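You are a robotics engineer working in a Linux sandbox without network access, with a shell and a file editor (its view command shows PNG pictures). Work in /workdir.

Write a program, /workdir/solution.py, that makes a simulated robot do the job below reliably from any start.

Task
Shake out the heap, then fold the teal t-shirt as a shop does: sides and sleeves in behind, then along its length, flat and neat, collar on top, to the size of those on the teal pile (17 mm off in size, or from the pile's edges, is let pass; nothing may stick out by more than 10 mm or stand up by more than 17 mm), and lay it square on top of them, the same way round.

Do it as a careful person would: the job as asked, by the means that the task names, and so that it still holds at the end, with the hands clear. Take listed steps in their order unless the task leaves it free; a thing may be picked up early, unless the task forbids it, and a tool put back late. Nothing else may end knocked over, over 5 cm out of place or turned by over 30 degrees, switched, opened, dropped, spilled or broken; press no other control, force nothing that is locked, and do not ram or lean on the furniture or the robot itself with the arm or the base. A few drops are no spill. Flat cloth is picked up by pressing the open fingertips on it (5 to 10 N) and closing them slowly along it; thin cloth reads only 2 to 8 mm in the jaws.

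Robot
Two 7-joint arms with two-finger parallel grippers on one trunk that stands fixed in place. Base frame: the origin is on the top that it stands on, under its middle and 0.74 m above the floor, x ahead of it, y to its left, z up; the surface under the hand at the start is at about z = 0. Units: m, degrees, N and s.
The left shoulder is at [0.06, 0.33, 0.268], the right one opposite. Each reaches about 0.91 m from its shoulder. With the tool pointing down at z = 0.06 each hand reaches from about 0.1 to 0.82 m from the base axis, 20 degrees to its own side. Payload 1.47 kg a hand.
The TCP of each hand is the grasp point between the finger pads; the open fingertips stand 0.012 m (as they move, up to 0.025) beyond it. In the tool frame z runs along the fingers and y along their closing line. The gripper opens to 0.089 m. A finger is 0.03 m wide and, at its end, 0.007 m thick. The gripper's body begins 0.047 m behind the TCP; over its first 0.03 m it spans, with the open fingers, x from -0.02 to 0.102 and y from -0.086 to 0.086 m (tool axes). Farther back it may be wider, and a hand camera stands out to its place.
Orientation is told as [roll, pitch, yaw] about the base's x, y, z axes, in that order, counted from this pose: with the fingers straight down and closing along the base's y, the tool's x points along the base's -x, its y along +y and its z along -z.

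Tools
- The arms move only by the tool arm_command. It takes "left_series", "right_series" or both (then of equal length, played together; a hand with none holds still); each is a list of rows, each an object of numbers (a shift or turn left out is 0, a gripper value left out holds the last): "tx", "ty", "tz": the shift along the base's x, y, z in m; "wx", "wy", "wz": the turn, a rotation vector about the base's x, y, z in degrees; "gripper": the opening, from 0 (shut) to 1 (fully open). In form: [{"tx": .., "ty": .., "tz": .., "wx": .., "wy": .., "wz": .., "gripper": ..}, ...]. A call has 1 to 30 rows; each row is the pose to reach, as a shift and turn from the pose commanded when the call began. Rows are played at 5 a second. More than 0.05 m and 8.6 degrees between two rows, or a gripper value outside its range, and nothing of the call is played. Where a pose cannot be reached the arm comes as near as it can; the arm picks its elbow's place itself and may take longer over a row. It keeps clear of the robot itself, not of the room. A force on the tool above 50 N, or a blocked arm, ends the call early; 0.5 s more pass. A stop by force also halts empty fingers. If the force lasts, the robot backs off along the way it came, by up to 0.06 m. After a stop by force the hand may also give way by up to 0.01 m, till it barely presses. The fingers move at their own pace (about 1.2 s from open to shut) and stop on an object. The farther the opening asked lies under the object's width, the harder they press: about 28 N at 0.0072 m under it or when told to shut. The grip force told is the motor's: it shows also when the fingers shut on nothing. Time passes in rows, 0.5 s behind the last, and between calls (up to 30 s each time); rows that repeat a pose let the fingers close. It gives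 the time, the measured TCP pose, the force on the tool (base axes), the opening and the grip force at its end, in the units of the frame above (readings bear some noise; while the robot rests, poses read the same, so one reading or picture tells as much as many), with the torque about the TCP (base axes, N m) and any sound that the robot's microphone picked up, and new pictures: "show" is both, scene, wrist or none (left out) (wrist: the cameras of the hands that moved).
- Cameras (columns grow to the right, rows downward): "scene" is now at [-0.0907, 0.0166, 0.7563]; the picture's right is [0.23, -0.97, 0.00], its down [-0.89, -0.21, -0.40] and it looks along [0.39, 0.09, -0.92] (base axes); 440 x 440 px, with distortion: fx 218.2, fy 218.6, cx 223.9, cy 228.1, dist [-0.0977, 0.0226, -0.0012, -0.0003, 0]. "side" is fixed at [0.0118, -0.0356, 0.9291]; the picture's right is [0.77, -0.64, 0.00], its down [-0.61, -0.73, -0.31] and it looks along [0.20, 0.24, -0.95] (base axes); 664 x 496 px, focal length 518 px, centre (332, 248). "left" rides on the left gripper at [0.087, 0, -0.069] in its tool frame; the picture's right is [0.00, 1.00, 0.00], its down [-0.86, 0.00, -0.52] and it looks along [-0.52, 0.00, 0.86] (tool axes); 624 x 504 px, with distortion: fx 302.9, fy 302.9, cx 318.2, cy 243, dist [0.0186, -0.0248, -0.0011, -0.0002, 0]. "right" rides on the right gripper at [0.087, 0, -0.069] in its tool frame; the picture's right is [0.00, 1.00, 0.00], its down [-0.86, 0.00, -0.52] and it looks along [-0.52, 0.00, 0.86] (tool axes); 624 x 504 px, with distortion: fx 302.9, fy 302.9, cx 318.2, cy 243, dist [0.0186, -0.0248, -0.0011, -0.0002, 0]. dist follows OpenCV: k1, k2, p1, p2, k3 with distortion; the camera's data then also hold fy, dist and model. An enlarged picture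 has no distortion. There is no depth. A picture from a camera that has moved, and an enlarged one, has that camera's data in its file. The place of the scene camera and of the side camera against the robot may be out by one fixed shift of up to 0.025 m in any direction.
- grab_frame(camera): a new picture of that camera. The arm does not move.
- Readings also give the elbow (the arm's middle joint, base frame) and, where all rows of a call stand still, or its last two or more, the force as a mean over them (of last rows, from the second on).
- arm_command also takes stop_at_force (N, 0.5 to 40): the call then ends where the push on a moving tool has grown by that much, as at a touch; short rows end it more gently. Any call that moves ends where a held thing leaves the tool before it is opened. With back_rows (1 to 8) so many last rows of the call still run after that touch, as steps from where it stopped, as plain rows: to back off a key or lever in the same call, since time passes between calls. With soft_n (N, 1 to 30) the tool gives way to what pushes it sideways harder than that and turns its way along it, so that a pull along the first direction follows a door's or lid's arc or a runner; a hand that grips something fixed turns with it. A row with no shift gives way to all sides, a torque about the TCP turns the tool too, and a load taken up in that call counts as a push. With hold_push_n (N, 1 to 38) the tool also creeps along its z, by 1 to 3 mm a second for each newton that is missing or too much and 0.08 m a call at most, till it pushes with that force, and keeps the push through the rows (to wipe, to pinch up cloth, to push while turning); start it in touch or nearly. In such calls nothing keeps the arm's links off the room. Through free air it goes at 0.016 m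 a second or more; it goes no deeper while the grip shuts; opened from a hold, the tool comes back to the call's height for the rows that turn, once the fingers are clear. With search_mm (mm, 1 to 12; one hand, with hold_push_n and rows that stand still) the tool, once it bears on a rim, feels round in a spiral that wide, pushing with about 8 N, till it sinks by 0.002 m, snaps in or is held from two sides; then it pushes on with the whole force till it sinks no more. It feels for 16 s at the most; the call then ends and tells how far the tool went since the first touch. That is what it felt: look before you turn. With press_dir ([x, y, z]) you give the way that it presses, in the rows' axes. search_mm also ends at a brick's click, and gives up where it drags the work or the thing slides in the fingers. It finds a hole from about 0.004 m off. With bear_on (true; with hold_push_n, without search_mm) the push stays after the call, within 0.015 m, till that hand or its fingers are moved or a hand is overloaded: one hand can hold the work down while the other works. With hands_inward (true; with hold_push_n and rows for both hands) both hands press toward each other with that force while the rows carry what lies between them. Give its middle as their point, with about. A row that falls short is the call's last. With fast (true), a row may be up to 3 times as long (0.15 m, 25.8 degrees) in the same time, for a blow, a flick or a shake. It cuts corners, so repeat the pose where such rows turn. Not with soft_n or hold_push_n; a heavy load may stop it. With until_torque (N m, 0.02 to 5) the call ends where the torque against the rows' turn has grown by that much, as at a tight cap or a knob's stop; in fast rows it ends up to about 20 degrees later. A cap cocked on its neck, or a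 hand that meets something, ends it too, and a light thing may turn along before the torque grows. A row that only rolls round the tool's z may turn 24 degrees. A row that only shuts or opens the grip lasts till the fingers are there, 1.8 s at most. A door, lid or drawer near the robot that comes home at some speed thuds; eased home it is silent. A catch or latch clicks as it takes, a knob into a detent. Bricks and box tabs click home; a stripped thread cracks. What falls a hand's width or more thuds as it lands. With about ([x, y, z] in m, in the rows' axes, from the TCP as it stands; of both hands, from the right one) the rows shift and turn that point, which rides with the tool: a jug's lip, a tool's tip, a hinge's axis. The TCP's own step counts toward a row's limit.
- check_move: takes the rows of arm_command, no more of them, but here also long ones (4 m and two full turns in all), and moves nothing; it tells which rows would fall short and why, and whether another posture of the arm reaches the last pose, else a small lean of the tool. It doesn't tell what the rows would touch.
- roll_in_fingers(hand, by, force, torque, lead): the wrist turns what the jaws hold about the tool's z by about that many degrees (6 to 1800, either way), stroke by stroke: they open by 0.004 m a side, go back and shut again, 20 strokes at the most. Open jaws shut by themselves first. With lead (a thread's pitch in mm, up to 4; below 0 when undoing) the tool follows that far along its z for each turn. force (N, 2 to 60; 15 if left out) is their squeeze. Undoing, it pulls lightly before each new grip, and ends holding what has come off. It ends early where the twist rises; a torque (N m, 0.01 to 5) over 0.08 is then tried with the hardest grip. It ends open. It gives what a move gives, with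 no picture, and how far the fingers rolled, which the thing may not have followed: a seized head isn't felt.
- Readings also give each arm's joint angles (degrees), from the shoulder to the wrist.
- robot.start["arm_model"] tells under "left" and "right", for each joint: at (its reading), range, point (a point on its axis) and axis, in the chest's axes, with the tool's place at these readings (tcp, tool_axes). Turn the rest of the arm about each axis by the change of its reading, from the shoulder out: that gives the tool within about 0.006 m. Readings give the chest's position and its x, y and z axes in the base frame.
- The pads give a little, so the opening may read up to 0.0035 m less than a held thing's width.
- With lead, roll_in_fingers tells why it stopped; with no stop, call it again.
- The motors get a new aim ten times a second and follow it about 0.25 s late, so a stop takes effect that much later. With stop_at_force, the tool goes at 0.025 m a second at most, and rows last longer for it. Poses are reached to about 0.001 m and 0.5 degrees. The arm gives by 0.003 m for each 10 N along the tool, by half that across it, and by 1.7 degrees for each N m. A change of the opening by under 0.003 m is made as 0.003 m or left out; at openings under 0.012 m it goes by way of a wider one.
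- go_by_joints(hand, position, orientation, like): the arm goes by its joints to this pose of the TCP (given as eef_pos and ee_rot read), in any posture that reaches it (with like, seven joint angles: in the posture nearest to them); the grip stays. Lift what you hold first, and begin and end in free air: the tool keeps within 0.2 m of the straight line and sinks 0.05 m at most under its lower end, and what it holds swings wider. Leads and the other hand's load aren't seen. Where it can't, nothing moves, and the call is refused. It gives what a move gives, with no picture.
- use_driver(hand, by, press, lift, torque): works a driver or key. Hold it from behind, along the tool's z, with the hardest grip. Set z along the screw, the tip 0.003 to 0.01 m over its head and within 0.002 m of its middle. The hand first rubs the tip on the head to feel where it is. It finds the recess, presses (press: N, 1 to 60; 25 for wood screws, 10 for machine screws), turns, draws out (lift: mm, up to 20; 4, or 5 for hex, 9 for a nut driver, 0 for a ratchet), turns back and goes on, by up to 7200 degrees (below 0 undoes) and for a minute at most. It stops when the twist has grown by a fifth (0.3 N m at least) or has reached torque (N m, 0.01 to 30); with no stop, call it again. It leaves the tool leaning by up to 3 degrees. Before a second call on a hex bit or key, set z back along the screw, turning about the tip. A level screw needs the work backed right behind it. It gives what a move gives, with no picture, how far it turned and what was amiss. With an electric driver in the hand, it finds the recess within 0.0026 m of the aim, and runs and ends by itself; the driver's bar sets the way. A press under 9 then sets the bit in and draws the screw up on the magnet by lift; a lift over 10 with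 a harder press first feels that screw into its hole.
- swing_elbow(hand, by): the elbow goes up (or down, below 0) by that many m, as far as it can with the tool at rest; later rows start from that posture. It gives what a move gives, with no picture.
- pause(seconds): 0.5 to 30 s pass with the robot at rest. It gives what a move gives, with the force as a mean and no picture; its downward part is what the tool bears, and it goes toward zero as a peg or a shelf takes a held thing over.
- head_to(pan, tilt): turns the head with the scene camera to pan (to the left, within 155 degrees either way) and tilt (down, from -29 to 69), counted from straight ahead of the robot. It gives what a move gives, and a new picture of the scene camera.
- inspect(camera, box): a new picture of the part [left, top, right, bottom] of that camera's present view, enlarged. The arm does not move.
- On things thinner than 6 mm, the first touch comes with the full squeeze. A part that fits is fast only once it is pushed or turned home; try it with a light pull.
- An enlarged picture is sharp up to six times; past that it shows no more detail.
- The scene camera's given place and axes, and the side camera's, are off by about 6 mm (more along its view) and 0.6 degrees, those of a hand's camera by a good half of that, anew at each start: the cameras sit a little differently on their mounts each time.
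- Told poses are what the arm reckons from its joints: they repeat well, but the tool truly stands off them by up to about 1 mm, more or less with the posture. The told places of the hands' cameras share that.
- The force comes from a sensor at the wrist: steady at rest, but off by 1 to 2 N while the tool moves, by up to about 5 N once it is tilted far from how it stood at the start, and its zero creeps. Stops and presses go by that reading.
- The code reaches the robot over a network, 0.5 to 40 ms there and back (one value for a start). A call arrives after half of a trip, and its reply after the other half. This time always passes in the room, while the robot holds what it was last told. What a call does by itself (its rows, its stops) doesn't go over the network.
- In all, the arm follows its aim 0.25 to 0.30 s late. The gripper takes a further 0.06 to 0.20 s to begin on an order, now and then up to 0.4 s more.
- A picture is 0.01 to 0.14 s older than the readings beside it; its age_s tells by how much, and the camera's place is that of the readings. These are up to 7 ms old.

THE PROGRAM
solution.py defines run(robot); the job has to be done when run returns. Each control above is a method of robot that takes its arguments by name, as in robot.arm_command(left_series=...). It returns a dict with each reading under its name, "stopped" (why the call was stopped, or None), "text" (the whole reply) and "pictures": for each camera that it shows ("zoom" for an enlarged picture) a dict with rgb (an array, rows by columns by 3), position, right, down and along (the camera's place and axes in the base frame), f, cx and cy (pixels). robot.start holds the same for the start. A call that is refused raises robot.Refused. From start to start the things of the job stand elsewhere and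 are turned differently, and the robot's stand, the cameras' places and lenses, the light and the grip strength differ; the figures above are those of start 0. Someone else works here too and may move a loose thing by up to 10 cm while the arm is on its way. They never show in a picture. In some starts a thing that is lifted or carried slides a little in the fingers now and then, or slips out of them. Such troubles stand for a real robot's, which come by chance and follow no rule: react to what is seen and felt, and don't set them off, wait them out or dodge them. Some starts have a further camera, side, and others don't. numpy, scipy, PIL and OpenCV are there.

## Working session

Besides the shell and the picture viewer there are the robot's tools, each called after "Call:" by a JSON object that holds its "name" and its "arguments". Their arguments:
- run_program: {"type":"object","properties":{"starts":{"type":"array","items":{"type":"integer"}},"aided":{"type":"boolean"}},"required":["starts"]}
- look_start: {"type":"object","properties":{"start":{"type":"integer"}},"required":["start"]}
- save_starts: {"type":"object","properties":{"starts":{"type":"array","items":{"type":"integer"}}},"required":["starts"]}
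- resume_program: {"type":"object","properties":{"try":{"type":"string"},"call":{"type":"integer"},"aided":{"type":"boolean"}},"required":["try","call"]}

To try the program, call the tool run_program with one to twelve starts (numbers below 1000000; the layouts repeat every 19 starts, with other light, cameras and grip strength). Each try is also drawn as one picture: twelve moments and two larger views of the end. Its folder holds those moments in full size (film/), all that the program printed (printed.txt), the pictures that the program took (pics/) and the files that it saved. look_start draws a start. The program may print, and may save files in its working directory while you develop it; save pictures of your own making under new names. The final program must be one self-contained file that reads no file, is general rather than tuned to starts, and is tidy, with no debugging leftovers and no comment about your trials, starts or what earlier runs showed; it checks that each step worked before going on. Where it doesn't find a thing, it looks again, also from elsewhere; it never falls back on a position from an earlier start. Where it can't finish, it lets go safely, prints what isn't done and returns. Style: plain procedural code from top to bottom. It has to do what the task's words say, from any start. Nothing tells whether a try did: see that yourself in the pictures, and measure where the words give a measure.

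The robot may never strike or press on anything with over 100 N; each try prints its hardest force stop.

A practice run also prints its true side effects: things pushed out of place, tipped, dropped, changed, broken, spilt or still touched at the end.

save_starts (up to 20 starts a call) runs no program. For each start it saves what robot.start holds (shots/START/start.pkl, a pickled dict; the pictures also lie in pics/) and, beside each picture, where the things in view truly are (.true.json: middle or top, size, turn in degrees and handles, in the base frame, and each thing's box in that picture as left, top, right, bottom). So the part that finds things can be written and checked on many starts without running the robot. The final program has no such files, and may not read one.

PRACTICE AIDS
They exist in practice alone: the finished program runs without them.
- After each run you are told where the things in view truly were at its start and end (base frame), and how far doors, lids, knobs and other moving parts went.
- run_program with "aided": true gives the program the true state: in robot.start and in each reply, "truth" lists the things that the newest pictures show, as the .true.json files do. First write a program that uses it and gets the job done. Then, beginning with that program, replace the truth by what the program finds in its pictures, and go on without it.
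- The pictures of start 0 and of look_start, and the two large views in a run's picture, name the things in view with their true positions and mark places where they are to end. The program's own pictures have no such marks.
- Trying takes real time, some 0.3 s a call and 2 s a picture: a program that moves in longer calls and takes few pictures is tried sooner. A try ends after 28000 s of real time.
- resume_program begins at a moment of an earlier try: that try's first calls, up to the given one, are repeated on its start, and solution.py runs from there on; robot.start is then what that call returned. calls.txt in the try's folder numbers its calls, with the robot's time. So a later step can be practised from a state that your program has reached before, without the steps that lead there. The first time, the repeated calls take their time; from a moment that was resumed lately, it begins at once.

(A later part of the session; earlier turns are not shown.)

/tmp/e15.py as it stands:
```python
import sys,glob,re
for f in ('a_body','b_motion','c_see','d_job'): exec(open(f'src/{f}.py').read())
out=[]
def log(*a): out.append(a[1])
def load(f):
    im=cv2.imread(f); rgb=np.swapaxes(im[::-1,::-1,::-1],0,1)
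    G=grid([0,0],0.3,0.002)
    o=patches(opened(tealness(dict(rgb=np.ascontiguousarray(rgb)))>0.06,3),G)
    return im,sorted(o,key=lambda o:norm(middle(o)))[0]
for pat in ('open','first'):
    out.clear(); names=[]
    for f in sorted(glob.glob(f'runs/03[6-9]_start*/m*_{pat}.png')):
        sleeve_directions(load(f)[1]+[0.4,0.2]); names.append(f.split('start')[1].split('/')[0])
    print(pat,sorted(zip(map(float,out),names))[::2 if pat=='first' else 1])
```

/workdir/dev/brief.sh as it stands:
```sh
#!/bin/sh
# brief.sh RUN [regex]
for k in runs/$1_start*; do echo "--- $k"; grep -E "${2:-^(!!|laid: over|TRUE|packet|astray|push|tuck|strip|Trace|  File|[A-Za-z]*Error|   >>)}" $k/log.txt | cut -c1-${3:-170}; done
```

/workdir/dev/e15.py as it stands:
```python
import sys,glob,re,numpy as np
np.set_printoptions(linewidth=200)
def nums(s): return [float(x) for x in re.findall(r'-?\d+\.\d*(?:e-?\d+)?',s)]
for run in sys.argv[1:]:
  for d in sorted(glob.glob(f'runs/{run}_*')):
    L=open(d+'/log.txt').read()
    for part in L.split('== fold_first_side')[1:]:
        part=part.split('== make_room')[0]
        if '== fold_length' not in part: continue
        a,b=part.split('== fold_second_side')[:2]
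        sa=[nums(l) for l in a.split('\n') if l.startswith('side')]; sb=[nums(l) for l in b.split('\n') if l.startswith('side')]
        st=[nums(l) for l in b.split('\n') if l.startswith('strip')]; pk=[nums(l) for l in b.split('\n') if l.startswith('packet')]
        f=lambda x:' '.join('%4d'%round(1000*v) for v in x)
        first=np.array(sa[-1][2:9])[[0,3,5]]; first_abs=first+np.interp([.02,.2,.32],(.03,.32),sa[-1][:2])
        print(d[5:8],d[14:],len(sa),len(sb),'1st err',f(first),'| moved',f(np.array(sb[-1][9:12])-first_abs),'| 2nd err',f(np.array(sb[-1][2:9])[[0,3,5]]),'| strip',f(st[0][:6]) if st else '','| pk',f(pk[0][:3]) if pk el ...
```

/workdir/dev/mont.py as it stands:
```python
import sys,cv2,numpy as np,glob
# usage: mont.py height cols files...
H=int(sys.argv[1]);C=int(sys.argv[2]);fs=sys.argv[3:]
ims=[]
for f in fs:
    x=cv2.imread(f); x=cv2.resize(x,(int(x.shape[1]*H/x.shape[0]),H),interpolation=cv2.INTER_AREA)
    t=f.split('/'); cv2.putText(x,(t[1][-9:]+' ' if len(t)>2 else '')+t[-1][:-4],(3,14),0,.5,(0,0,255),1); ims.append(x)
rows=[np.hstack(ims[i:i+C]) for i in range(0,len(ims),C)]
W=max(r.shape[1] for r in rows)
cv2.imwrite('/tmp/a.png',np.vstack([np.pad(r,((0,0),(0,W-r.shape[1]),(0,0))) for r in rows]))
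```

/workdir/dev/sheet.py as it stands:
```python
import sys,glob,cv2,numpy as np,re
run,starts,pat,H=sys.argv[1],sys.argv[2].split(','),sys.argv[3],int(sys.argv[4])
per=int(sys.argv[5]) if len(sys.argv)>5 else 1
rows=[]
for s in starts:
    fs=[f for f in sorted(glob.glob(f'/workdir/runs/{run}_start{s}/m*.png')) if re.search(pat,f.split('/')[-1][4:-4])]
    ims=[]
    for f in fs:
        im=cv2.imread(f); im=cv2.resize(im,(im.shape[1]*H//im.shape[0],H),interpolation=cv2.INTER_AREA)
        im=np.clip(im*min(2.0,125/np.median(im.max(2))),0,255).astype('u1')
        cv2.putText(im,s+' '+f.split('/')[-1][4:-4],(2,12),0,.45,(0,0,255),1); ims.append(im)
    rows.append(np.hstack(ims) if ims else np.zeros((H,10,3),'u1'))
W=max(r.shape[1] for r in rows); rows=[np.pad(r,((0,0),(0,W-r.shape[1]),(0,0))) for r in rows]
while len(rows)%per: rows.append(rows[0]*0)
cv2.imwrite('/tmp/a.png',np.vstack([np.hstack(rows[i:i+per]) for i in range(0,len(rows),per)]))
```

Call:
{"name": "run_program", "arguments": {"starts": [148,149,151,155,153,154,156,159,160,142,157,144], "aided": true}}

```text
start 148: the program ran to its end; ended at 315 s after 141 calls; force stops 0; side effects: none; picture: runs/047_start148/film.png
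truly, at the start (base frame, m): teal t-shirt middle [0.169, 0.057, 0.032], its own corners (two of the hem, then the upper outer ends) [[0.165, 0.136, 0.001], [0.174, 0.064, 0.001], [0.071, 0.008, 0.001], [0.246, 0.112, 0.001]], the middle of its top edge [0.147, -0.027, 0.005], 20% lying open; folded teal t-shirt middle [0.132, 0.504, 0.031], turned -84.0 degrees
truly, at the end (base frame, m): teal t-shirt middle [0.123, 0.498, 0.054], its own corners (two of the hem, then the upper outer ends) [[0.201, 0.527, 0.05], [0.171, 0.453, 0.043], [0.173, 0.429, 0.043], [0.15, 0.521, 0.052]], the middle of its top edge [0.245, 0.461, 0.033], 30% lying open; folded teal t-shirt middle [0.132, 0.498, 0.031], turned -103.0 degrees; folded teal t-shirt middle [0.138, 0.499, 0.01], turned -106.0 degrees; duster middle [0.281, 0.764, 0.018], its own corners [[0.374, 0.816, 0.005], [0.371, 0.729, 0.01], [0.189, 0.758, 0.001], [0.242, 0.85, 0.001]], 25% lying open

start 149: the program ran to its end; ended at 373 s after 166 calls; force stops 0; side effects: none; picture: runs/047_start149/film.png
truly, at the start (base frame, m): teal t-shirt middle [0.151, 0.063, 0.032], its own corners (two of the hem, then the upper outer ends) [[0.155, -0.016, 0.001], [0.146, 0.056, 0.001], [0.249, 0.112, 0.001], [0.074, 0.008, 0.001]], the middle of its top edge [0.173, 0.147, 0.005], 20% lying open; folded teal t-shirt middle [0.104, 0.534, 0.031], turned -59.0 degrees
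truly, at the end (base frame, m): teal t-shirt middle [0.085, 0.563, 0.055], its own corners (two of the hem, then the upper outer ends) [[0.118, 0.618, 0.046], [0.161, 0.567, 0.047], [0.11, 0.55, 0.058], [0.074, 0.61, 0.053]], the middle of its top edge [0.204, 0.626, 0.04], 30% lying open; folded teal t-shirt middle [0.104, 0.566, 0.031], turned -63.0 degrees; duster middle [0.281, 0.764, 0.018], its own corners [[0.375, 0.816, 0.005], [0.372, 0.729, 0.01], [0.19, 0.757, 0.001], [0.243, 0.85, 0.001]], 25% lying open; folded teal t-shirt middle [0.108, 0.568, 0.01], turned -66.0 degrees

start 151: the program ran to its end; ended at 870 s after 391 calls; force stops 0; side effects: none; picture: runs/047_start151/film.png
truly, at the start (base frame, m): teal t-shirt middle [0.169, 0.057, 0.032], its own corners (two of the hem, then the upper outer ends) [[0.165, 0.136, 0.001], [0.174, 0.064, 0.001], [0.071, 0.008, 0.001], [0.246, 0.112, 0.001]], the middle of its top edge [0.147, -0.027, 0.005], 20% lying open; folded teal t-shirt middle [0.119, 0.527, 0.031], turned -118.0 degrees
truly, at the end (base frame, m): teal t-shirt middle [0.121, 0.529, 0.054], its own corners (two of the hem, then the upper outer ends) [[0.229, 0.537, 0.046], [0.169, 0.45, 0.047], [0.125, 0.462, 0.052], [0.177, 0.571, 0.054]], the middle of its top edge [0.214, 0.45, 0.036], 29% lying open; folded teal t-shirt middle [0.125, 0.529, 0.031], turned -127.0 degrees; folded teal t-shirt middle [0.129, 0.536, 0.01], turned -129.0 degrees; duster middle [0.281, 0.764, 0.018], its own corners [[0.375, 0.816, 0.005], [0.372, 0.729, 0.01], [0.19, 0.757, 0.001], [0.243, 0.85, 0.001]], 25% lying open
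carry: an arm was stopped
neaten: the shirt does not lie square and flat on the pile
spread: the cloth left a hand
lay_by_hem: the hem does not lie open
check_open: the shirt does not lie open

start 155: the program ran to its end; ended at 363 s after 168 calls; force stops 0; side effects: none; picture: runs/047_start155/film.png
truly, at the start (base frame, m): teal t-shirt middle [0.151, 0.063, 0.032], its own corners (two of the hem, then the upper outer ends) [[0.155, -0.016, 0.001], [0.146, 0.056, 0.001], [0.249, 0.112, 0.001], [0.074, 0.008, 0.001]], the middle of its top edge [0.173, 0.147, 0.005], 20% lying open; folded teal t-shirt middle [0.089, 0.508, 0.031], turned -95.0 degrees
truly, at the end (base frame, m): teal t-shirt middle [0.08, 0.509, 0.054], its own corners (two of the hem, then the upper outer ends) [[0.165, 0.587, 0.046], [0.116, 0.441, 0.051], [0.105, 0.459, 0.058], [0.107, 0.533, 0.046]], the middle of its top edge [0.205, 0.469, 0.034], 30% lying open; duster middle [0.281, 0.764, 0.018], its own corners [[0.374, 0.816, 0.005], [0.371, 0.729, 0.01], [0.189, 0.758, 0.001], [0.242, 0.85, 0.001]], 25% lying open; folded teal t-shirt middle [0.092, 0.508, 0.031], turned -108.0 degrees; folded teal t-shirt middle [0.099, 0.512, 0.01], turned -110.0 degrees

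start 153: the program ran to its end; ended at 235 s after 105 calls; force stops 0; side effects: none; picture: runs/047_start153/film.png
truly, at the start (base frame, m): teal t-shirt middle [0.485, 0.274, 0.032], its own corners (two of the hem, then the upper outer ends) [[0.538, 0.333, 0.001], [0.493, 0.276, 0.001], [0.381, 0.309, 0.001], [0.578, 0.259, 0.001]], the middle of its top edge [0.41, 0.231, 0.005], 20% lying open; folded teal t-shirt middle [0.264, -0.012, 0.031], turned 64.0 degrees; folded teal t-shirt middle [0.25, -0.012, 0.01], turned 61.0 degrees
truly, at the end (base frame, m): teal t-shirt middle [0.268, -0.013, 0.054], its own corners (two of the hem, then the upper outer ends) [[0.17, -0.026, 0.044], [0.223, 0.05, 0.049], [0.28, 0.043, 0.055], [0.258, -0.031, 0.051]], the middle of its top edge [0.165, 0.061, 0.035], 29% lying open; folded teal t-shirt middle [0.264, -0.012, 0.031], turned 64.0 degrees; folded teal t-shirt middle [0.25, -0.012, 0.01], turned 61.0 degrees

start 154: the program ran to its end; ended at 275 s after 134 calls; force stops 0; side effects: none; picture: runs/047_start154/film.png
truly, at the start (base frame, m): teal t-shirt middle [0.476, 0.292, 0.032], its own corners (two of the hem, then the upper outer ends) [[0.424, 0.232, 0.001], [0.468, 0.29, 0.001], [0.581, 0.257, 0.001], [0.383, 0.307, 0.001]], the middle of its top edge [0.551, 0.335, 0.005], 20% lying open; folded teal t-shirt middle [0.222, -0.096, 0.031], turned 59.0 degrees; folded teal t-shirt middle [0.206, -0.097, 0.01], turned 57.0 degrees
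truly, at the end (base frame, m): teal t-shirt middle [0.236, -0.104, 0.053], its own corners (two of the hem, then the upper outer ends) [[0.149, -0.104, 0.046], [0.203, -0.036, 0.044], [0.257, -0.08, 0.053], [0.224, -0.105, 0.052]], the middle of its top edge [0.133, -0.026, 0.043], 30% lying open; folded teal t-shirt middle [0.222, -0.096, 0.031], turned 59.0 degrees; folded teal t-shirt middle [0.206, -0.097, 0.01], turned 57.0 degrees

start 156: the program ran to its end; ended at 656 s after 294 calls; force stops 0; side effects: none; picture: runs/047_start156/film.png
truly, at the start (base frame, m): teal t-shirt middle [0.476, 0.292, 0.032], its own corners (two of the hem, then the upper outer ends) [[0.424, 0.232, 0.001], [0.468, 0.29, 0.001], [0.581, 0.257, 0.001], [0.383, 0.307, 0.001]], the middle of its top edge [0.551, 0.335, 0.005], 20% lying open; folded teal t-shirt middle [0.273, -0.025, 0.031], turned 55.0 degrees; folded teal t-shirt middle [0.257, -0.026, 0.01], turned 52.0 degrees
truly, at the end (base frame, m): teal t-shirt middle [0.288, -0.036, 0.055], its own corners (two of the hem, then the upper outer ends) [[0.172, -0.087, 0.04], [0.282, 0.036, 0.044], [0.28, -0.028, 0.055], [0.276, -0.001, 0.051]], the middle of its top edge [0.181, 0.035, 0.043], 30% lying open; folded teal t-shirt middle [0.273, -0.025, 0.031], turned 55.0 degrees; folded teal t-shirt middle [0.257, -0.026, 0.01], turned 52.0 degrees
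fetch_pile: the folded shirt is not of the pile's size
lay_by_hem: the cloth left a hand
lay_by_hem: the hem does not lie open
check_open: the shirt lies face up

start 159: the program ran to its end; ended at 336 s after 154 calls; force stops 0; side effects: none; picture: runs/047_start159/film.png
truly, at the start (base frame, m): teal t-shirt middle [0.485, 0.274, 0.032], its own corners (two of the hem, then the upper outer ends) [[0.538, 0.333, 0.001], [0.493, 0.276, 0.001], [0.381, 0.309, 0.001], [0.578, 0.259, 0.001]], the middle of its top edge [0.41, 0.231, 0.005], 20% lying open; folded teal t-shirt middle [0.219, -0.092, 0.031], turned 65.0 degrees; folded teal t-shirt middle [0.206, -0.093, 0.01], turned 62.0 degrees
truly, at the end (base frame, m): teal t-shirt middle [0.228, -0.091, 0.053], its own corners (two of the hem, then the upper outer ends) [[0.133, -0.142, 0.053], [0.19, -0.032, 0.046], [0.228, -0.048, 0.056], [0.194, -0.108, 0.047]], the middle of its top edge [0.12, -0.019, 0.031], 31% lying open; folded teal t-shirt middle [0.219, -0.092, 0.031], turned 65.0 degrees; folded teal t-shirt middle [0.206, -0.093, 0.01], turned 62.0 degrees

start 160: the program ran to its end; ended at 332 s after 156 calls; force stops 0; side effects: none; picture: runs/047_start160/film.png
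truly, at the start (base frame, m): teal t-shirt middle [0.485, 0.274, 0.032], its own corners (two of the hem, then the upper outer ends) [[0.538, 0.333, 0.001], [0.493, 0.276, 0.001], [0.381, 0.309, 0.001], [0.578, 0.259, 0.001]], the middle of its top edge [0.41, 0.231, 0.005], 20% lying open; folded teal t-shirt middle [0.258, -0.039, 0.031], turned 30.0 degrees; folded teal t-shirt middle [0.251, -0.032, 0.01], turned 27.0 degrees
truly, at the end (base frame, m): teal t-shirt middle [0.266, -0.049, 0.054], its own corners (two of the hem, then the upper outer ends) [[0.155, -0.041, 0.043], [0.286, 0.043, 0.043], [0.265, -0.036, 0.061], [0.227, -0.074, 0.052]], the middle of its top edge [0.216, 0.074, 0.034], 31% lying open; folded teal t-shirt middle [0.258, -0.039, 0.031], turned 30.0 degrees; folded teal t-shirt middle [0.251, -0.032, 0.01], turned 27.0 degrees

start 142: the program ran to its end; ended at 348 s after 168 calls; force stops 0; side effects: none; picture: runs/047_start142/film.png
truly, at the start (base frame, m): teal t-shirt middle [0.169, 0.057, 0.032], its own corners (two of the hem, then the upper outer ends) [[0.165, 0.136, 0.001], [0.174, 0.064, 0.001], [0.071, 0.008, 0.001], [0.246, 0.112, 0.001]], the middle of its top edge [0.147, -0.027, 0.005], 20% lying open
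truly, at the end (base frame, m): teal t-shirt middle [0.125, 0.549, 0.055], its own corners (two of the hem, then the upper outer ends) [[0.176, 0.626, 0.045], [0.193, 0.538, 0.043], [0.186, 0.527, 0.06], [0.129, 0.565, 0.056]], the middle of its top edge [0.249, 0.586, 0.043], 29% lying open; folded teal t-shirt middle [0.144, 0.554, 0.031], turned -71.0 degrees; folded teal t-shirt middle [0.15, 0.561, 0.01], turned -73.0 degrees; duster middle [0.281, 0.764, 0.018], its own corners [[0.375, 0.816, 0.005], [0.372, 0.729, 0.01], [0.19, 0.757, 0.001], [0.243, 0.85, 0.001]], 25% lying open

start 157: the program ran to its end; ended at 327 s after 143 calls; force stops 0; side effects: none; picture: runs/047_start157/film.png
truly, at the start (base frame, m): teal t-shirt middle [0.169, 0.057, 0.032], its own corners (two of the hem, then the upper outer ends) [[0.165, 0.136, 0.001], [0.174, 0.064, 0.001], [0.071, 0.008, 0.001], [0.246, 0.112, 0.001]], the middle of its top edge [0.147, -0.027, 0.005], 20% lying open
truly, at the end (base frame, m): teal t-shirt middle [0.032, 0.528, 0.055], its own corners (two of the hem, then the upper outer ends) [[0.109, 0.572, 0.054], [0.089, 0.48, 0.049], [0.038, 0.485, 0.057], [0.044, 0.554, 0.047]], the middle of its top edge [0.143, 0.473, 0.043], 29% lying open; duster middle [0.281, 0.764, 0.018], its own corners [[0.374, 0.816, 0.005], [0.371, 0.729, 0.01], [0.189, 0.758, 0.001], [0.242, 0.85, 0.001]], 25% lying open; folded teal t-shirt middle [0.049, 0.529, 0.031], turned -105.0 degrees; folded teal t-shirt middle [0.053, 0.527, 0.01], turned -106.0 degrees

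start 144: the program ran to its end; ended at 310 s after 138 calls; force stops 0; side effects: none; picture: runs/047_start144/film.png
truly, at the start (base frame, m): teal t-shirt middle [0.169, 0.057, 0.032], its own corners (two of the hem, then the upper outer ends) [[0.165, 0.136, 0.001], [0.174, 0.064, 0.001], [0.071, 0.008, 0.001], [0.246, 0.112, 0.001]], the middle of its top edge [0.147, -0.027, 0.005], 20% lying open
truly, at the end (base frame, m): teal t-shirt middle [0.096, 0.543, 0.053], its own corners (two of the hem, then the upper outer ends) [[0.183, 0.54, 0.046], [0.132, 0.476, 0.047], [0.112, 0.481, 0.054], [0.124, 0.55, 0.054]], the middle of its top edge [0.189, 0.455, 0.04], 31% lying open; folded teal t-shirt middle [0.103, 0.534, 0.031], turned -128.0 degrees; duster middle [0.281, 0.764, 0.018], its own corners [[0.375, 0.816, 0.005], [0.372, 0.729, 0.01], [0.19, 0.757, 0.001], [0.243, 0.85, 0.001]], 25% lying open; folded teal t-shirt middle [0.106, 0.539, 0.01], turned -130.0 degrees
```

```bash
cd /workdir; sh dev/brief.sh 047 '!!|TRUE final|^laid:|^short|^packet|Error|^tuck|>>|^astray 0.0[1-9]' 150 | grep -v 'changed by as much'; python3 dev/e15.py 047; python3 dev/mont.py 250 4 $(for d in runs/047_*; do ls $d/m*_rpiled.png | sort -V | tail -1; done)
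```

```text
--- runs/047_start142
packet 0.223 0.183 fill 0.903 -176.7
laid: over [ 0.007  0.002 -0.004  0.003] top 0.047 247.1
laid: over [ 0.01  -0.    -0.003  0.003] top 0.04 271.9
tuck left 0.01 [0.304, 0.349]
tuck left 0.008 [0.323, 0.406]
laid: over [ 0.003  0.001 -0.001  0.003] top 0.045 286.5
laid: over [ 0.009 -0.001 -0.001  0.003] top 0.04 312.0
tuck left 0.009 [0.308, 0.361]
laid: over [ 0.006 -0.001 -0.001  0.003] top 0.037 320.6
short [-0.004  0.004  0.003 -0.   ]
astray 0.018 [-0.004  0.017] 2
TRUE final mid [-20.   1.] [[-122, 89], [-106, -88], [111, -80], [89, 90]] top 0.074 pile seen off [-1.  5.] 2.2
--- runs/047_start144
packet 0.222 0.193 fill 0.898 -178.9
laid: over [ 0.003  0.013 -0.     0.006] top 0.046 234.8
tuck left 0.013 [0.572, 0.271]
laid: over [0.005 0.003 0.001 0.005] top 0.046 250.6
laid: over [0.004 0.003 0.003 0.008] top 0.039 277.2
short [ 0.     0.001  0.002 -0.003]
astray 0.022 [0.011 0.004] -12
TRUE final mid [-11.   3.] [[-106, -89], [115, -88], [95, 97], [-108, 92]] top 0.077 pile seen off [3. 2.] -0.6
--- runs/047_start148
packet 0.225 0.182 fill 0.905 178.8
laid: over [ 0.004 -0.    -0.001  0.006] top 0.041 269.9
laid: over [ 0.005 -0.001 -0.     0.007] top 0.036 288.4
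short [-0.     0.005  0.005 -0.002]
astray 0.029 [ 0.002 -0.004] -19
TRUE final mid [-9. -2.] [[-110, -89], [125, -79], [109, 86], [-108, 87]] top 0.071 pile seen off [3. 6.] 0.7
--- runs/047_start149
packet 0.225 0.179 fill 0.93 -177.8
laid: over [0.007 0.001 0.001 0.002] top 0.044 282.9
laid: over [ 0.01  -0.001  0.001  0.004] top 0.039 312.3
tuck left 0.01 [0.378, 0.389]
laid: over [ 0.004 -0.001  0.001  0.004] top 0.043 323.0
laid: over [ 0.007 -0.001  0.001  0.004] top 0.037 340.0
short [-0.003  0.005  0.003  0.   ]
astray 0.034 [-0.002  0.033] -7
TRUE final mid [-18.   6.] [[-122, 88], [-118, -79], [111, -70], [117, 78]] top 0.073 pile seen off [1. 5.] -2.4
--- runs/047_start151
packet 0.22 0.192 fill 0.91 -179.2
   >> 239.5 stopped in row 8 (left hand): the arm was blocked (arm near the other arm); the commanded pose is now the measured one [([0.1439, 0.3719, 
!! Halt an arm was stopped 
laid: over [-0.     0.019  0.005  0.006] top 0.042 254.0
tuck left 0.019 [0.573, 0.274]
laid: over [0.    0.017 0.006 0.006] top 0.046 266.8
tuck left 0.017 [0.573, 0.269]
laid: over [0.    0.016 0.005 0.006] top 0.044 279.7
laid: over [0.001 0.016 0.007 0.004] top 0.038 308.8
short [ 0.004 -0.012 -0.003  0.   ]
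!! Spoilt the shirt does not lie square and flat on the pile 
astray 0.017 [0.005 0.005] -11
   >> 405.4 stopped in row 1 (left hand): the held thing left the tool; the commanded pose is now the measured one [([0.0021, 0.326, 0.56], [0.3703, 0
!! Slip the cloth left a hand 
astray 0.017 [0.005 0.005] -11
!! Spoilt the hem does not lie open 
astray 0.017 [0.005 0.005] -11
!! Spoilt the shirt does not lie open 
astray 0.017 [0.005 0.005] -11
packet 0.215 0.185 fill 0.926 -178.2
laid: over [-0.005  0.001  0.006 -0.   ] top 0.056 814.5
laid: over [-0.006  0.001  0.004  0.002] top 0.038 844.7
short [0.011 0.003 0.001 0.003]
astray 0.017 [ 0.01  -0.002] -9
TRUE final mid [-3. -2.] [[-96, -90], [114, -88], [107, 78], [-95, 90]] top 0.074 pile seen off [ 7. -2.] 0.6
--- runs/047_start153
packet 0.222 0.182 fill 0.916 -9.5
laid: over [-0.002 -0.     0.005  0.003] top 0.046 195.8
laid: over [-0.002  0.001  0.001  0.003] top 0.038 225.8
short [0.006 0.003 0.002 0.001]
TRUE final mid [-4. -1.] [[-97, 91], [-109, -80], [119, -90], [111, 87]] top 0.074 pile seen off [1. 2.] 0.6
--- runs/047_start154
packet 0.22 0.191 fill 0.907 -6.7
laid: over [0.005 0.012 0.002 0.002] top 0.048 223.7
tuck right 0.012 [0.132, -0.163]
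laid: over [0.005 0.003 0.002 0.003] top 0.048 235.8
laid: over [0.006 0.004 0.004 0.003] top 0.04 266.2
short [-0.002  0.    -0.     0.001]
TRUE final mid [-16.  -0.] [[-109, 92], [-115, -91], [103, -90], [112, 74]] top 0.074 pile seen off [ 2. -1.] 1.0
--- runs/047_start155
packet 0.222 0.177 fill 0.911 -176.5
laid: over [0.003 0.009 0.005 0.007] top 0.043 298.4
tuck left 0.009 [0.556, 0.263]
laid: over [ 0.003 -0.004  0.006  0.007] top 0.045 308.3
laid: over [0.006 0.002 0.005 0.008] top 0.038 336.6
short [-0.002  0.003 -0.    -0.003]
astray 0.021 [0.004 0.001] -14
TRUE final mid [-12.  -3.] [[-104, -90], [119, -82], [109, 87], [-109, 80]] top 0.074 pile seen off [-0.  1.] 0.5
--- runs/047_start156
packet 0.224 0.2 fill 0.887 -10.7
!! Spoilt the folded shirt is not of the pile's size 
   >> 251.7 stopped in row 1 (left hand): the held thing left the tool; the commanded pose is now the measured one [([0.098, 0.3299, 0.563], [0.4478, 
!! Slip the cloth left a hand 
!! Spoilt the hem does not lie open 
!! Spoilt the shirt lies face up 
packet 0.224 0.197 fill 0.879 0.4
laid: over [ 0.017  0.012  0.004 -0.001] top 0.045 564.6
tuck right 0.017 [0.407, -0.065]
tuck left 0.012 [0.211, -0.11]
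tuck right 0.01 [0.286, -0.16]
laid: over [0.005 0.006 0.005 0.   ] top 0.048 593.6
laid: over [0.012 0.009 0.007 0.001] top 0.037 626.7
tuck right 0.012 [0.38, -0.095]
tuck left 0.009 [0.187, -0.089]
laid: over [0.007 0.007 0.008 0.001] top 0.039 647.3
short [-0.003 -0.002 -0.004  0.003]
TRUE final mid [-19.   0.] [[-115, 91], [-117, -82], [109, -75], [88, 99]] top 0.079 pile seen off [-2.  1.] 0.4
--- runs/047_start157
packet 0.226 0.186 fill 0.886 -175.2
laid: over [ 0.005  0.005  0.02  -0.005] top 0.045 254.3
tuck left 0.02 [0.416, 0.113]
tuck left 0.013 [0.396, 0.171]
tuck left 0.007 [0.373, 0.233]
laid: over [ 0.004  0.006  0.003 -0.004] top 0.051 276.4
laid: over [ 0.005  0.006  0.008 -0.001] top 0.037 300.0
short [-0.001 -0.002 -0.004  0.005]
astray 0.028 [-0.002  0.017] -15
TRUE final mid [-16.  -5.] [[-110, -91], [116, -85], [95, 72], [-108, 88]] top 0.073 pile seen off [-3. -2.] 0.8
--- runs/047_start159
packet 0.233 0.189 fill 0.918 -7.7
laid: over [0.007 0.014 0.013 0.007] top 0.042 231.7
tuck left 0.014 [0.144, -0.177]
tuck left 0.013 [0.229, 0.018]
tuck right 0.007 [0.369, -0.07]
laid: over [ 0.002 -0.003  0.007  0.001] top 0.044 257.0
laid: over [ 0.004 -0.002  0.01   0.003] top 0.037 287.6
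tuck left 0.01 [0.252, 0.004]
tuck left 0.008 [0.194, 0.029]
laid: over [ 0.003 -0.002  0.004  0.005] top 0.043 305.3
laid: over [ 0.003 -0.001  0.007  0.011] top 0.035 326.1
short [ 0.     0.005 -0.003 -0.007]
TRUE final mid [-8. -5.] [[-114, 78], [-114, -95], [121, -91], [111, 82]] top 0.072 pile seen off [-4.  2.] 0.3
--- runs/047_start160
packet 0.229 0.19 fill 0.886 -19.6
laid: over [0.005 0.014 0.005 0.003] top 0.054 233.3
tuck left 0.014 [0.15, -0.072]
laid: over [0.005 0.002 0.005 0.004] top 0.049 248.4
laid: over [0.006 0.003 0.005 0.003] top 0.057 277.6
laid: over [0.006 0.003 0.005 0.002] top 0.043 300.0
laid: over [0.008 0.004 0.006 0.002] top 0.038 324.0
short [-0.004 -0.    -0.002  0.002]
TRUE final mid [-13.  -2.] [[-101, -92], [117, -88], [110, 79], [-112, 90]] top 0.074 pile seen off [-2.  2.] 0.4
047 142 2 2 1st err    5   -2   -8 | moved   -8   -1   -1 | 2nd err   11    1   -4 | strip  180  184  182  176  179  177 | pk  223  183  903
047 144 2 2 1st err    0    1   -5 | moved   -7   -2    1 | 2nd err    5    6    1 | strip  176  190  190  188  189  192 | pk  222  193  898
047 148 2 2 1st err    5   -2   -6 | moved   -9   -5   -6 | 2nd err   12    0   -3 | strip  181  182  178  174  176  178 | pk  225  182  905
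047 149 2 2 1st err   13    8    5 | moved  -19   -9   -7 | 2nd err   10   -5   -9 | strip  176  175  174  174  176  171 | pk  225  179  930
047 151 2 2 1st err    1   -1   -5 | moved   -5    2    1 | 2nd err    5    5    5 | strip  178  192  192  190  192  194 | pk  220  192  910
047 151 2 2 1st err    3   -2   -8 | moved  -13   -8   -8 | 2nd err   12    6    4 | strip  175  185  180  176  179  176 | pk  215  185  926
047 153 2 2 1st err    9    0   -4 | moved   -7   -2   -2 | 2nd err    5   -5   -8 | strip  177  179  173  170  172  172 | pk  222  182  916
047 154 2 2 1st err    9    5    2 | moved  -11   -3   -1 | 2nd err    5    0   -5 | strip  173  178  179  177  180  178 | pk  220  191  907
047 155 2 2 1st err    3    0   -3 | moved  -12  -10  -10 | 2nd err    8   -4   -8 | strip  179  178  172  168  170  168 | pk  222  177  911
047 156 2 2 1st err  -18    3    0 | moved   -6    0    0 | 2nd err   10    0    3 | strip  175  193  191  186  188  189 | pk  224  200  887
047 156 2 2 1st err  -34    2    0 | moved   -7   -4   -2 | 2nd err   14    0   -7 | strip  156  181  186  176  178  176 | pk  224  197  879
047 157 2 2 1st err    1   -4   -9 | moved  -10   -7   -5 | 2nd err   12    5   -2 | strip  184  186  182  176  178  176 | pk  226  186  886
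047 159 2 2 1st err  -15   -7  -11 | moved   -5   -5   -4 | 2nd err   12    4    2 | strip  178  183  182  180  179  177 | pk  233  189  918
047 160 2 2 1st err  -23   -5  -12 | moved   -9   -4   -2 | 2nd err    9   -2   -6 | strip  167  180  179  173  171  176 | pk  229  190  886
```

View /tmp/a.png

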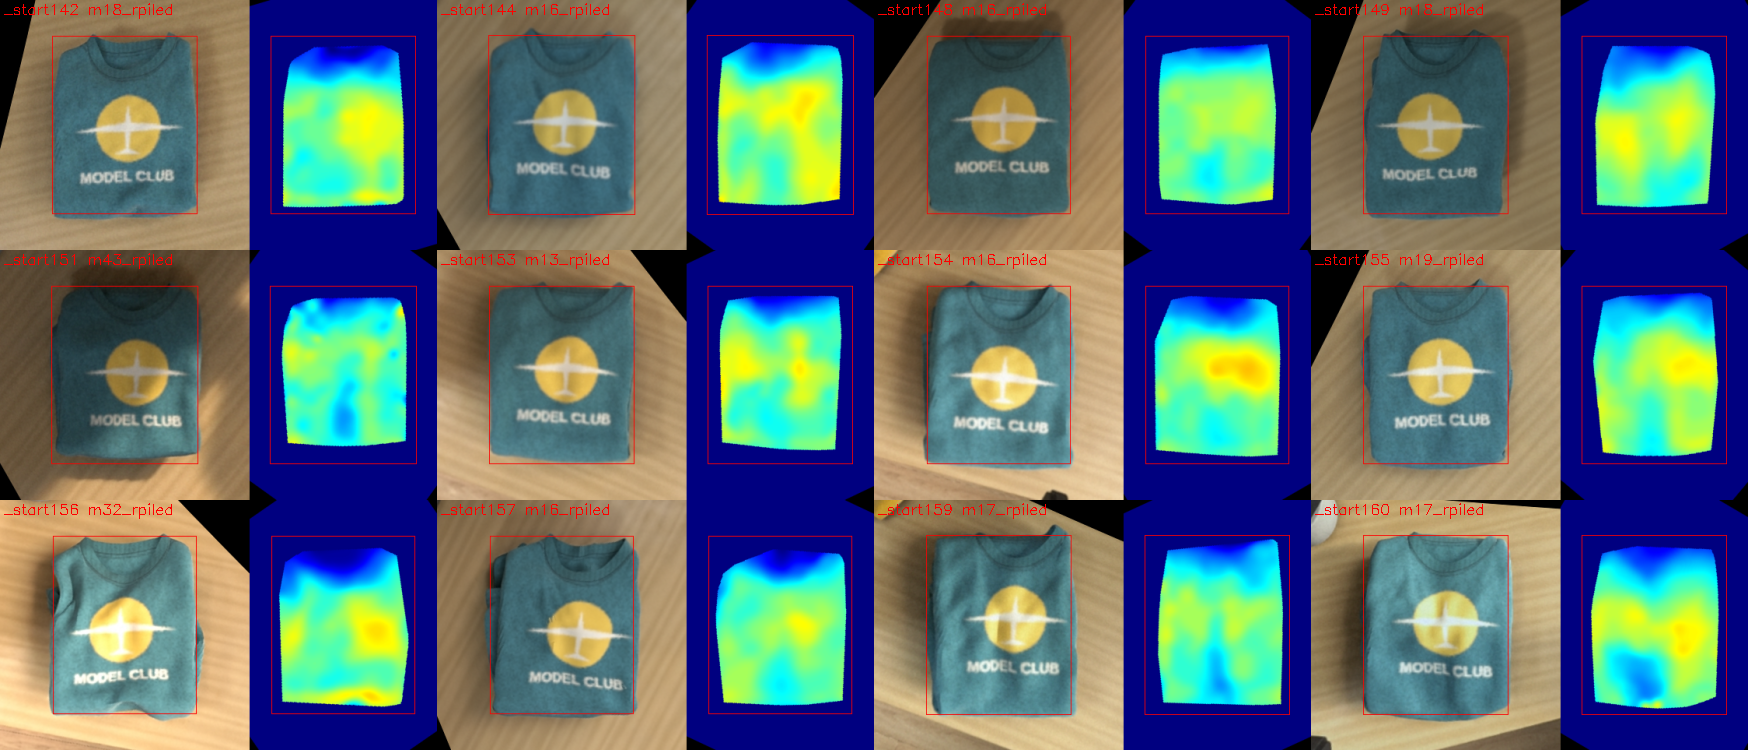

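```bash
cd /workdir; grep -E '>> 239|^carry' runs/047_start151/log.txt | head -2 | cut -c1-420; grep -B3 '>> 239' runs/047_start151/log.txt | cut -c1-200 | head -3; for s in 156 160 159 154 153 157 142; do echo "-- $s"; grep -A14 '== fold_first' runs/047_start$s/log.txt | grep -E 'turn over' | head -1 | cut -c1-260; done; python3 dev/sheet.py 047 156,157,160 '_(open|side|strip|packet)' 230 1
```

```text
carry 0.014 {'left': ([0.402, 0.055, 0.001, 90.846, 0.295, -19.998], [0.46, 0.361, 0.066, 35.145, -1.963, -31.955]), 'right': ([0.404, -0.077, 0.001, 90.846, -0.221, 14.998], [0.347, 0.282, 0.066, 35.145, 26.657, -11.808])}
   >> 239.5 stopped in row 8 (left hand): the arm was blocked (arm near the other arm); the commanded pose is now the measured one [([0.1439, 0.3719, 0.5499], [0.4574, 0.3561, 0.0926]), ([0.1161, -0.0647, 0.3909], [0.355, 0.2837, 0.0916])]
   press {'l': (6.9, 0.0023), 'r': (7.1, 0.0025)}
pinched t 228.9 | l [0.402, 0.048, 0.034] F10.9 gap 0.0055 q[-6, 16, 41, 143, 23, 13, 101] | r [0.406, -0.067, 0.035] F8.2 gap 0.006 q[50, 12, -14, 141, 42, 22, -92]
down t 236.6 | l [0.463, 0.347, 0.09] F-0.3 gap 0.0053 q[-40, 9, 24, 133, 33, 53, -4] | r [0.361, 0.276, 0.09] F0.1 gap 0.0053 q[80, 54, -13, 63, -19, 67, 45]
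-- 156
turn over: room 0.017 {'left': ([0.578, 0.437, 0.001, -8.74, 0.0, -0.0], [0.548, 0.24, 0.026, -8.74, 0.0, 0.0]), 'right': ([0.274, 0.443, 0.001, 121.26, -25.946, 42.741], [0.256, 0.324, 0.016, 121.26, -25.946, 42.741])}
-- 160
turn over: room 0.023 {'left': ([0.605, 0.388, 0.001, -21.635, 0.0, -0.0], [0.521, 0.175, 0.026, -21.635, 0.0, 0.0]), 'right': ([0.316, 0.444, 0.001, 108.365, -15.753, 47.454], [0.271, 0.331, 0.016, 108.365, -12.602, 37.963])}
-- 159
turn over: room 0.025 {'left': ([0.556, 0.394, 0.001, -7.672, 0.0, -0.0], [0.53, 0.197, 0.026, -7.672, 0.0, 0.0]), 'right': ([0.265, 0.395, 0.001, 122.328, -16.043, 25.35], [0.248, 0.271, 0.016, 122.328, -16.043, 25.35])}
-- 154
turn over: room 0.025 {'left': ([0.559, 0.395, 0.001, -8.44, 0.0, -0.0], [0.527, 0.18, 0.026, -8.44, 0.0, 0.0]), 'right': ([0.275, 0.387, 0.001, 121.56, -15.702, 25.563], [0.257, 0.268, 0.016, 121.56, -5.234, 8.521])}
-- 153
turn over: room 0.004 {'left': ([0.605, 0.43, 0.001, -8.49, 0.0, -0.0], [0.579, 0.254, 0.026, -8.49, 0.0, 0.0]), 'right': ([0.298, 0.45, 0.001, 121.51, -26.132, 42.628], [0.279, 0.323, 0.016, 121.51, -26.132, 42.628])}
-- 157
turn over: room 0.025 {'left': ([0.264, -0.197, 0.001, 1.52, 0.0, 0.0], [0.259, -0.007, 0.026, 1.52, 0.0, 0.0]), 'right': ([0.569, -0.154, 0.001, 1.52, 0.0, 0.0], [0.566, -0.032, 0.016, 1.52, 0.0, 0.0])}
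-- 142
turn over: room 0.025 {'left': ([0.276, -0.207, 0.001, 3.021, 0.0, 0.0], [0.266, -0.004, 0.026, 3.021, 0.0, 0.0]), 'right': ([0.567, -0.155, 0.001, 3.021, 0.0, 0.0], [0.56, -0.022, 0.016, 3.021, 0.0, 0.0])}
```

View /tmp/a.png

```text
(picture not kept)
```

```bash
cd /workdir; cat dev/sheet.py | head -20; python3 dev/mont.py 260 6 $(for s in 156 157 160 159; do ls runs/047_start$s/m*_{open,side,strip,packet}.png 2>/dev/null | sort -V | tail -4;  ls runs/047_start$s/m*_rpiled.png | sort -V | head -1; ls runs/047_start$s/m*_first.png | sort -V | tail -1; done)
```

```text
import sys,glob,cv2,numpy as np,re
run,starts,pat,H=sys.argv[1],sys.argv[2].split(','),sys.argv[3],int(sys.argv[4])
per=int(sys.argv[5]) if len(sys.argv)>5 else 1
rows=[]
for s in starts:
    fs=[f for f in sorted(glob.glob(f'/workdir/runs/{run}_start{s}/m*.png')) if re.search(pat,f.split('/')[-1][4:-4])]
    ims=[]
    for f in fs:
        im=cv2.imread(f); im=cv2.resize(im,(im.shape[1]*H//im.shape[0],H),interpolation=cv2.INTER_AREA)
        im=np.clip(im*min(2.0,125/np.median(im.max(2))),0,255).astype('u1')
        cv2.putText(im,s+' '+f.split('/')[-1][4:-4],(2,12),0,.45,(0,0,255),1); ims.append(im)
    rows.append(np.hstack(ims) if ims else np.zeros((H,10,3),'u1'))
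W=max(r.shape[1] for r in rows); rows=[np.pad(r,((0,0),(0,W-r.shape[1]),(0,0))) for r in rows]
while len(rows)%per: rows.append(rows[0]*0)
cv2.imwrite('/tmp/a.png',np.vstack([np.hstack(rows[i:i+per]) for i in range(0,len(rows),per)]))
```

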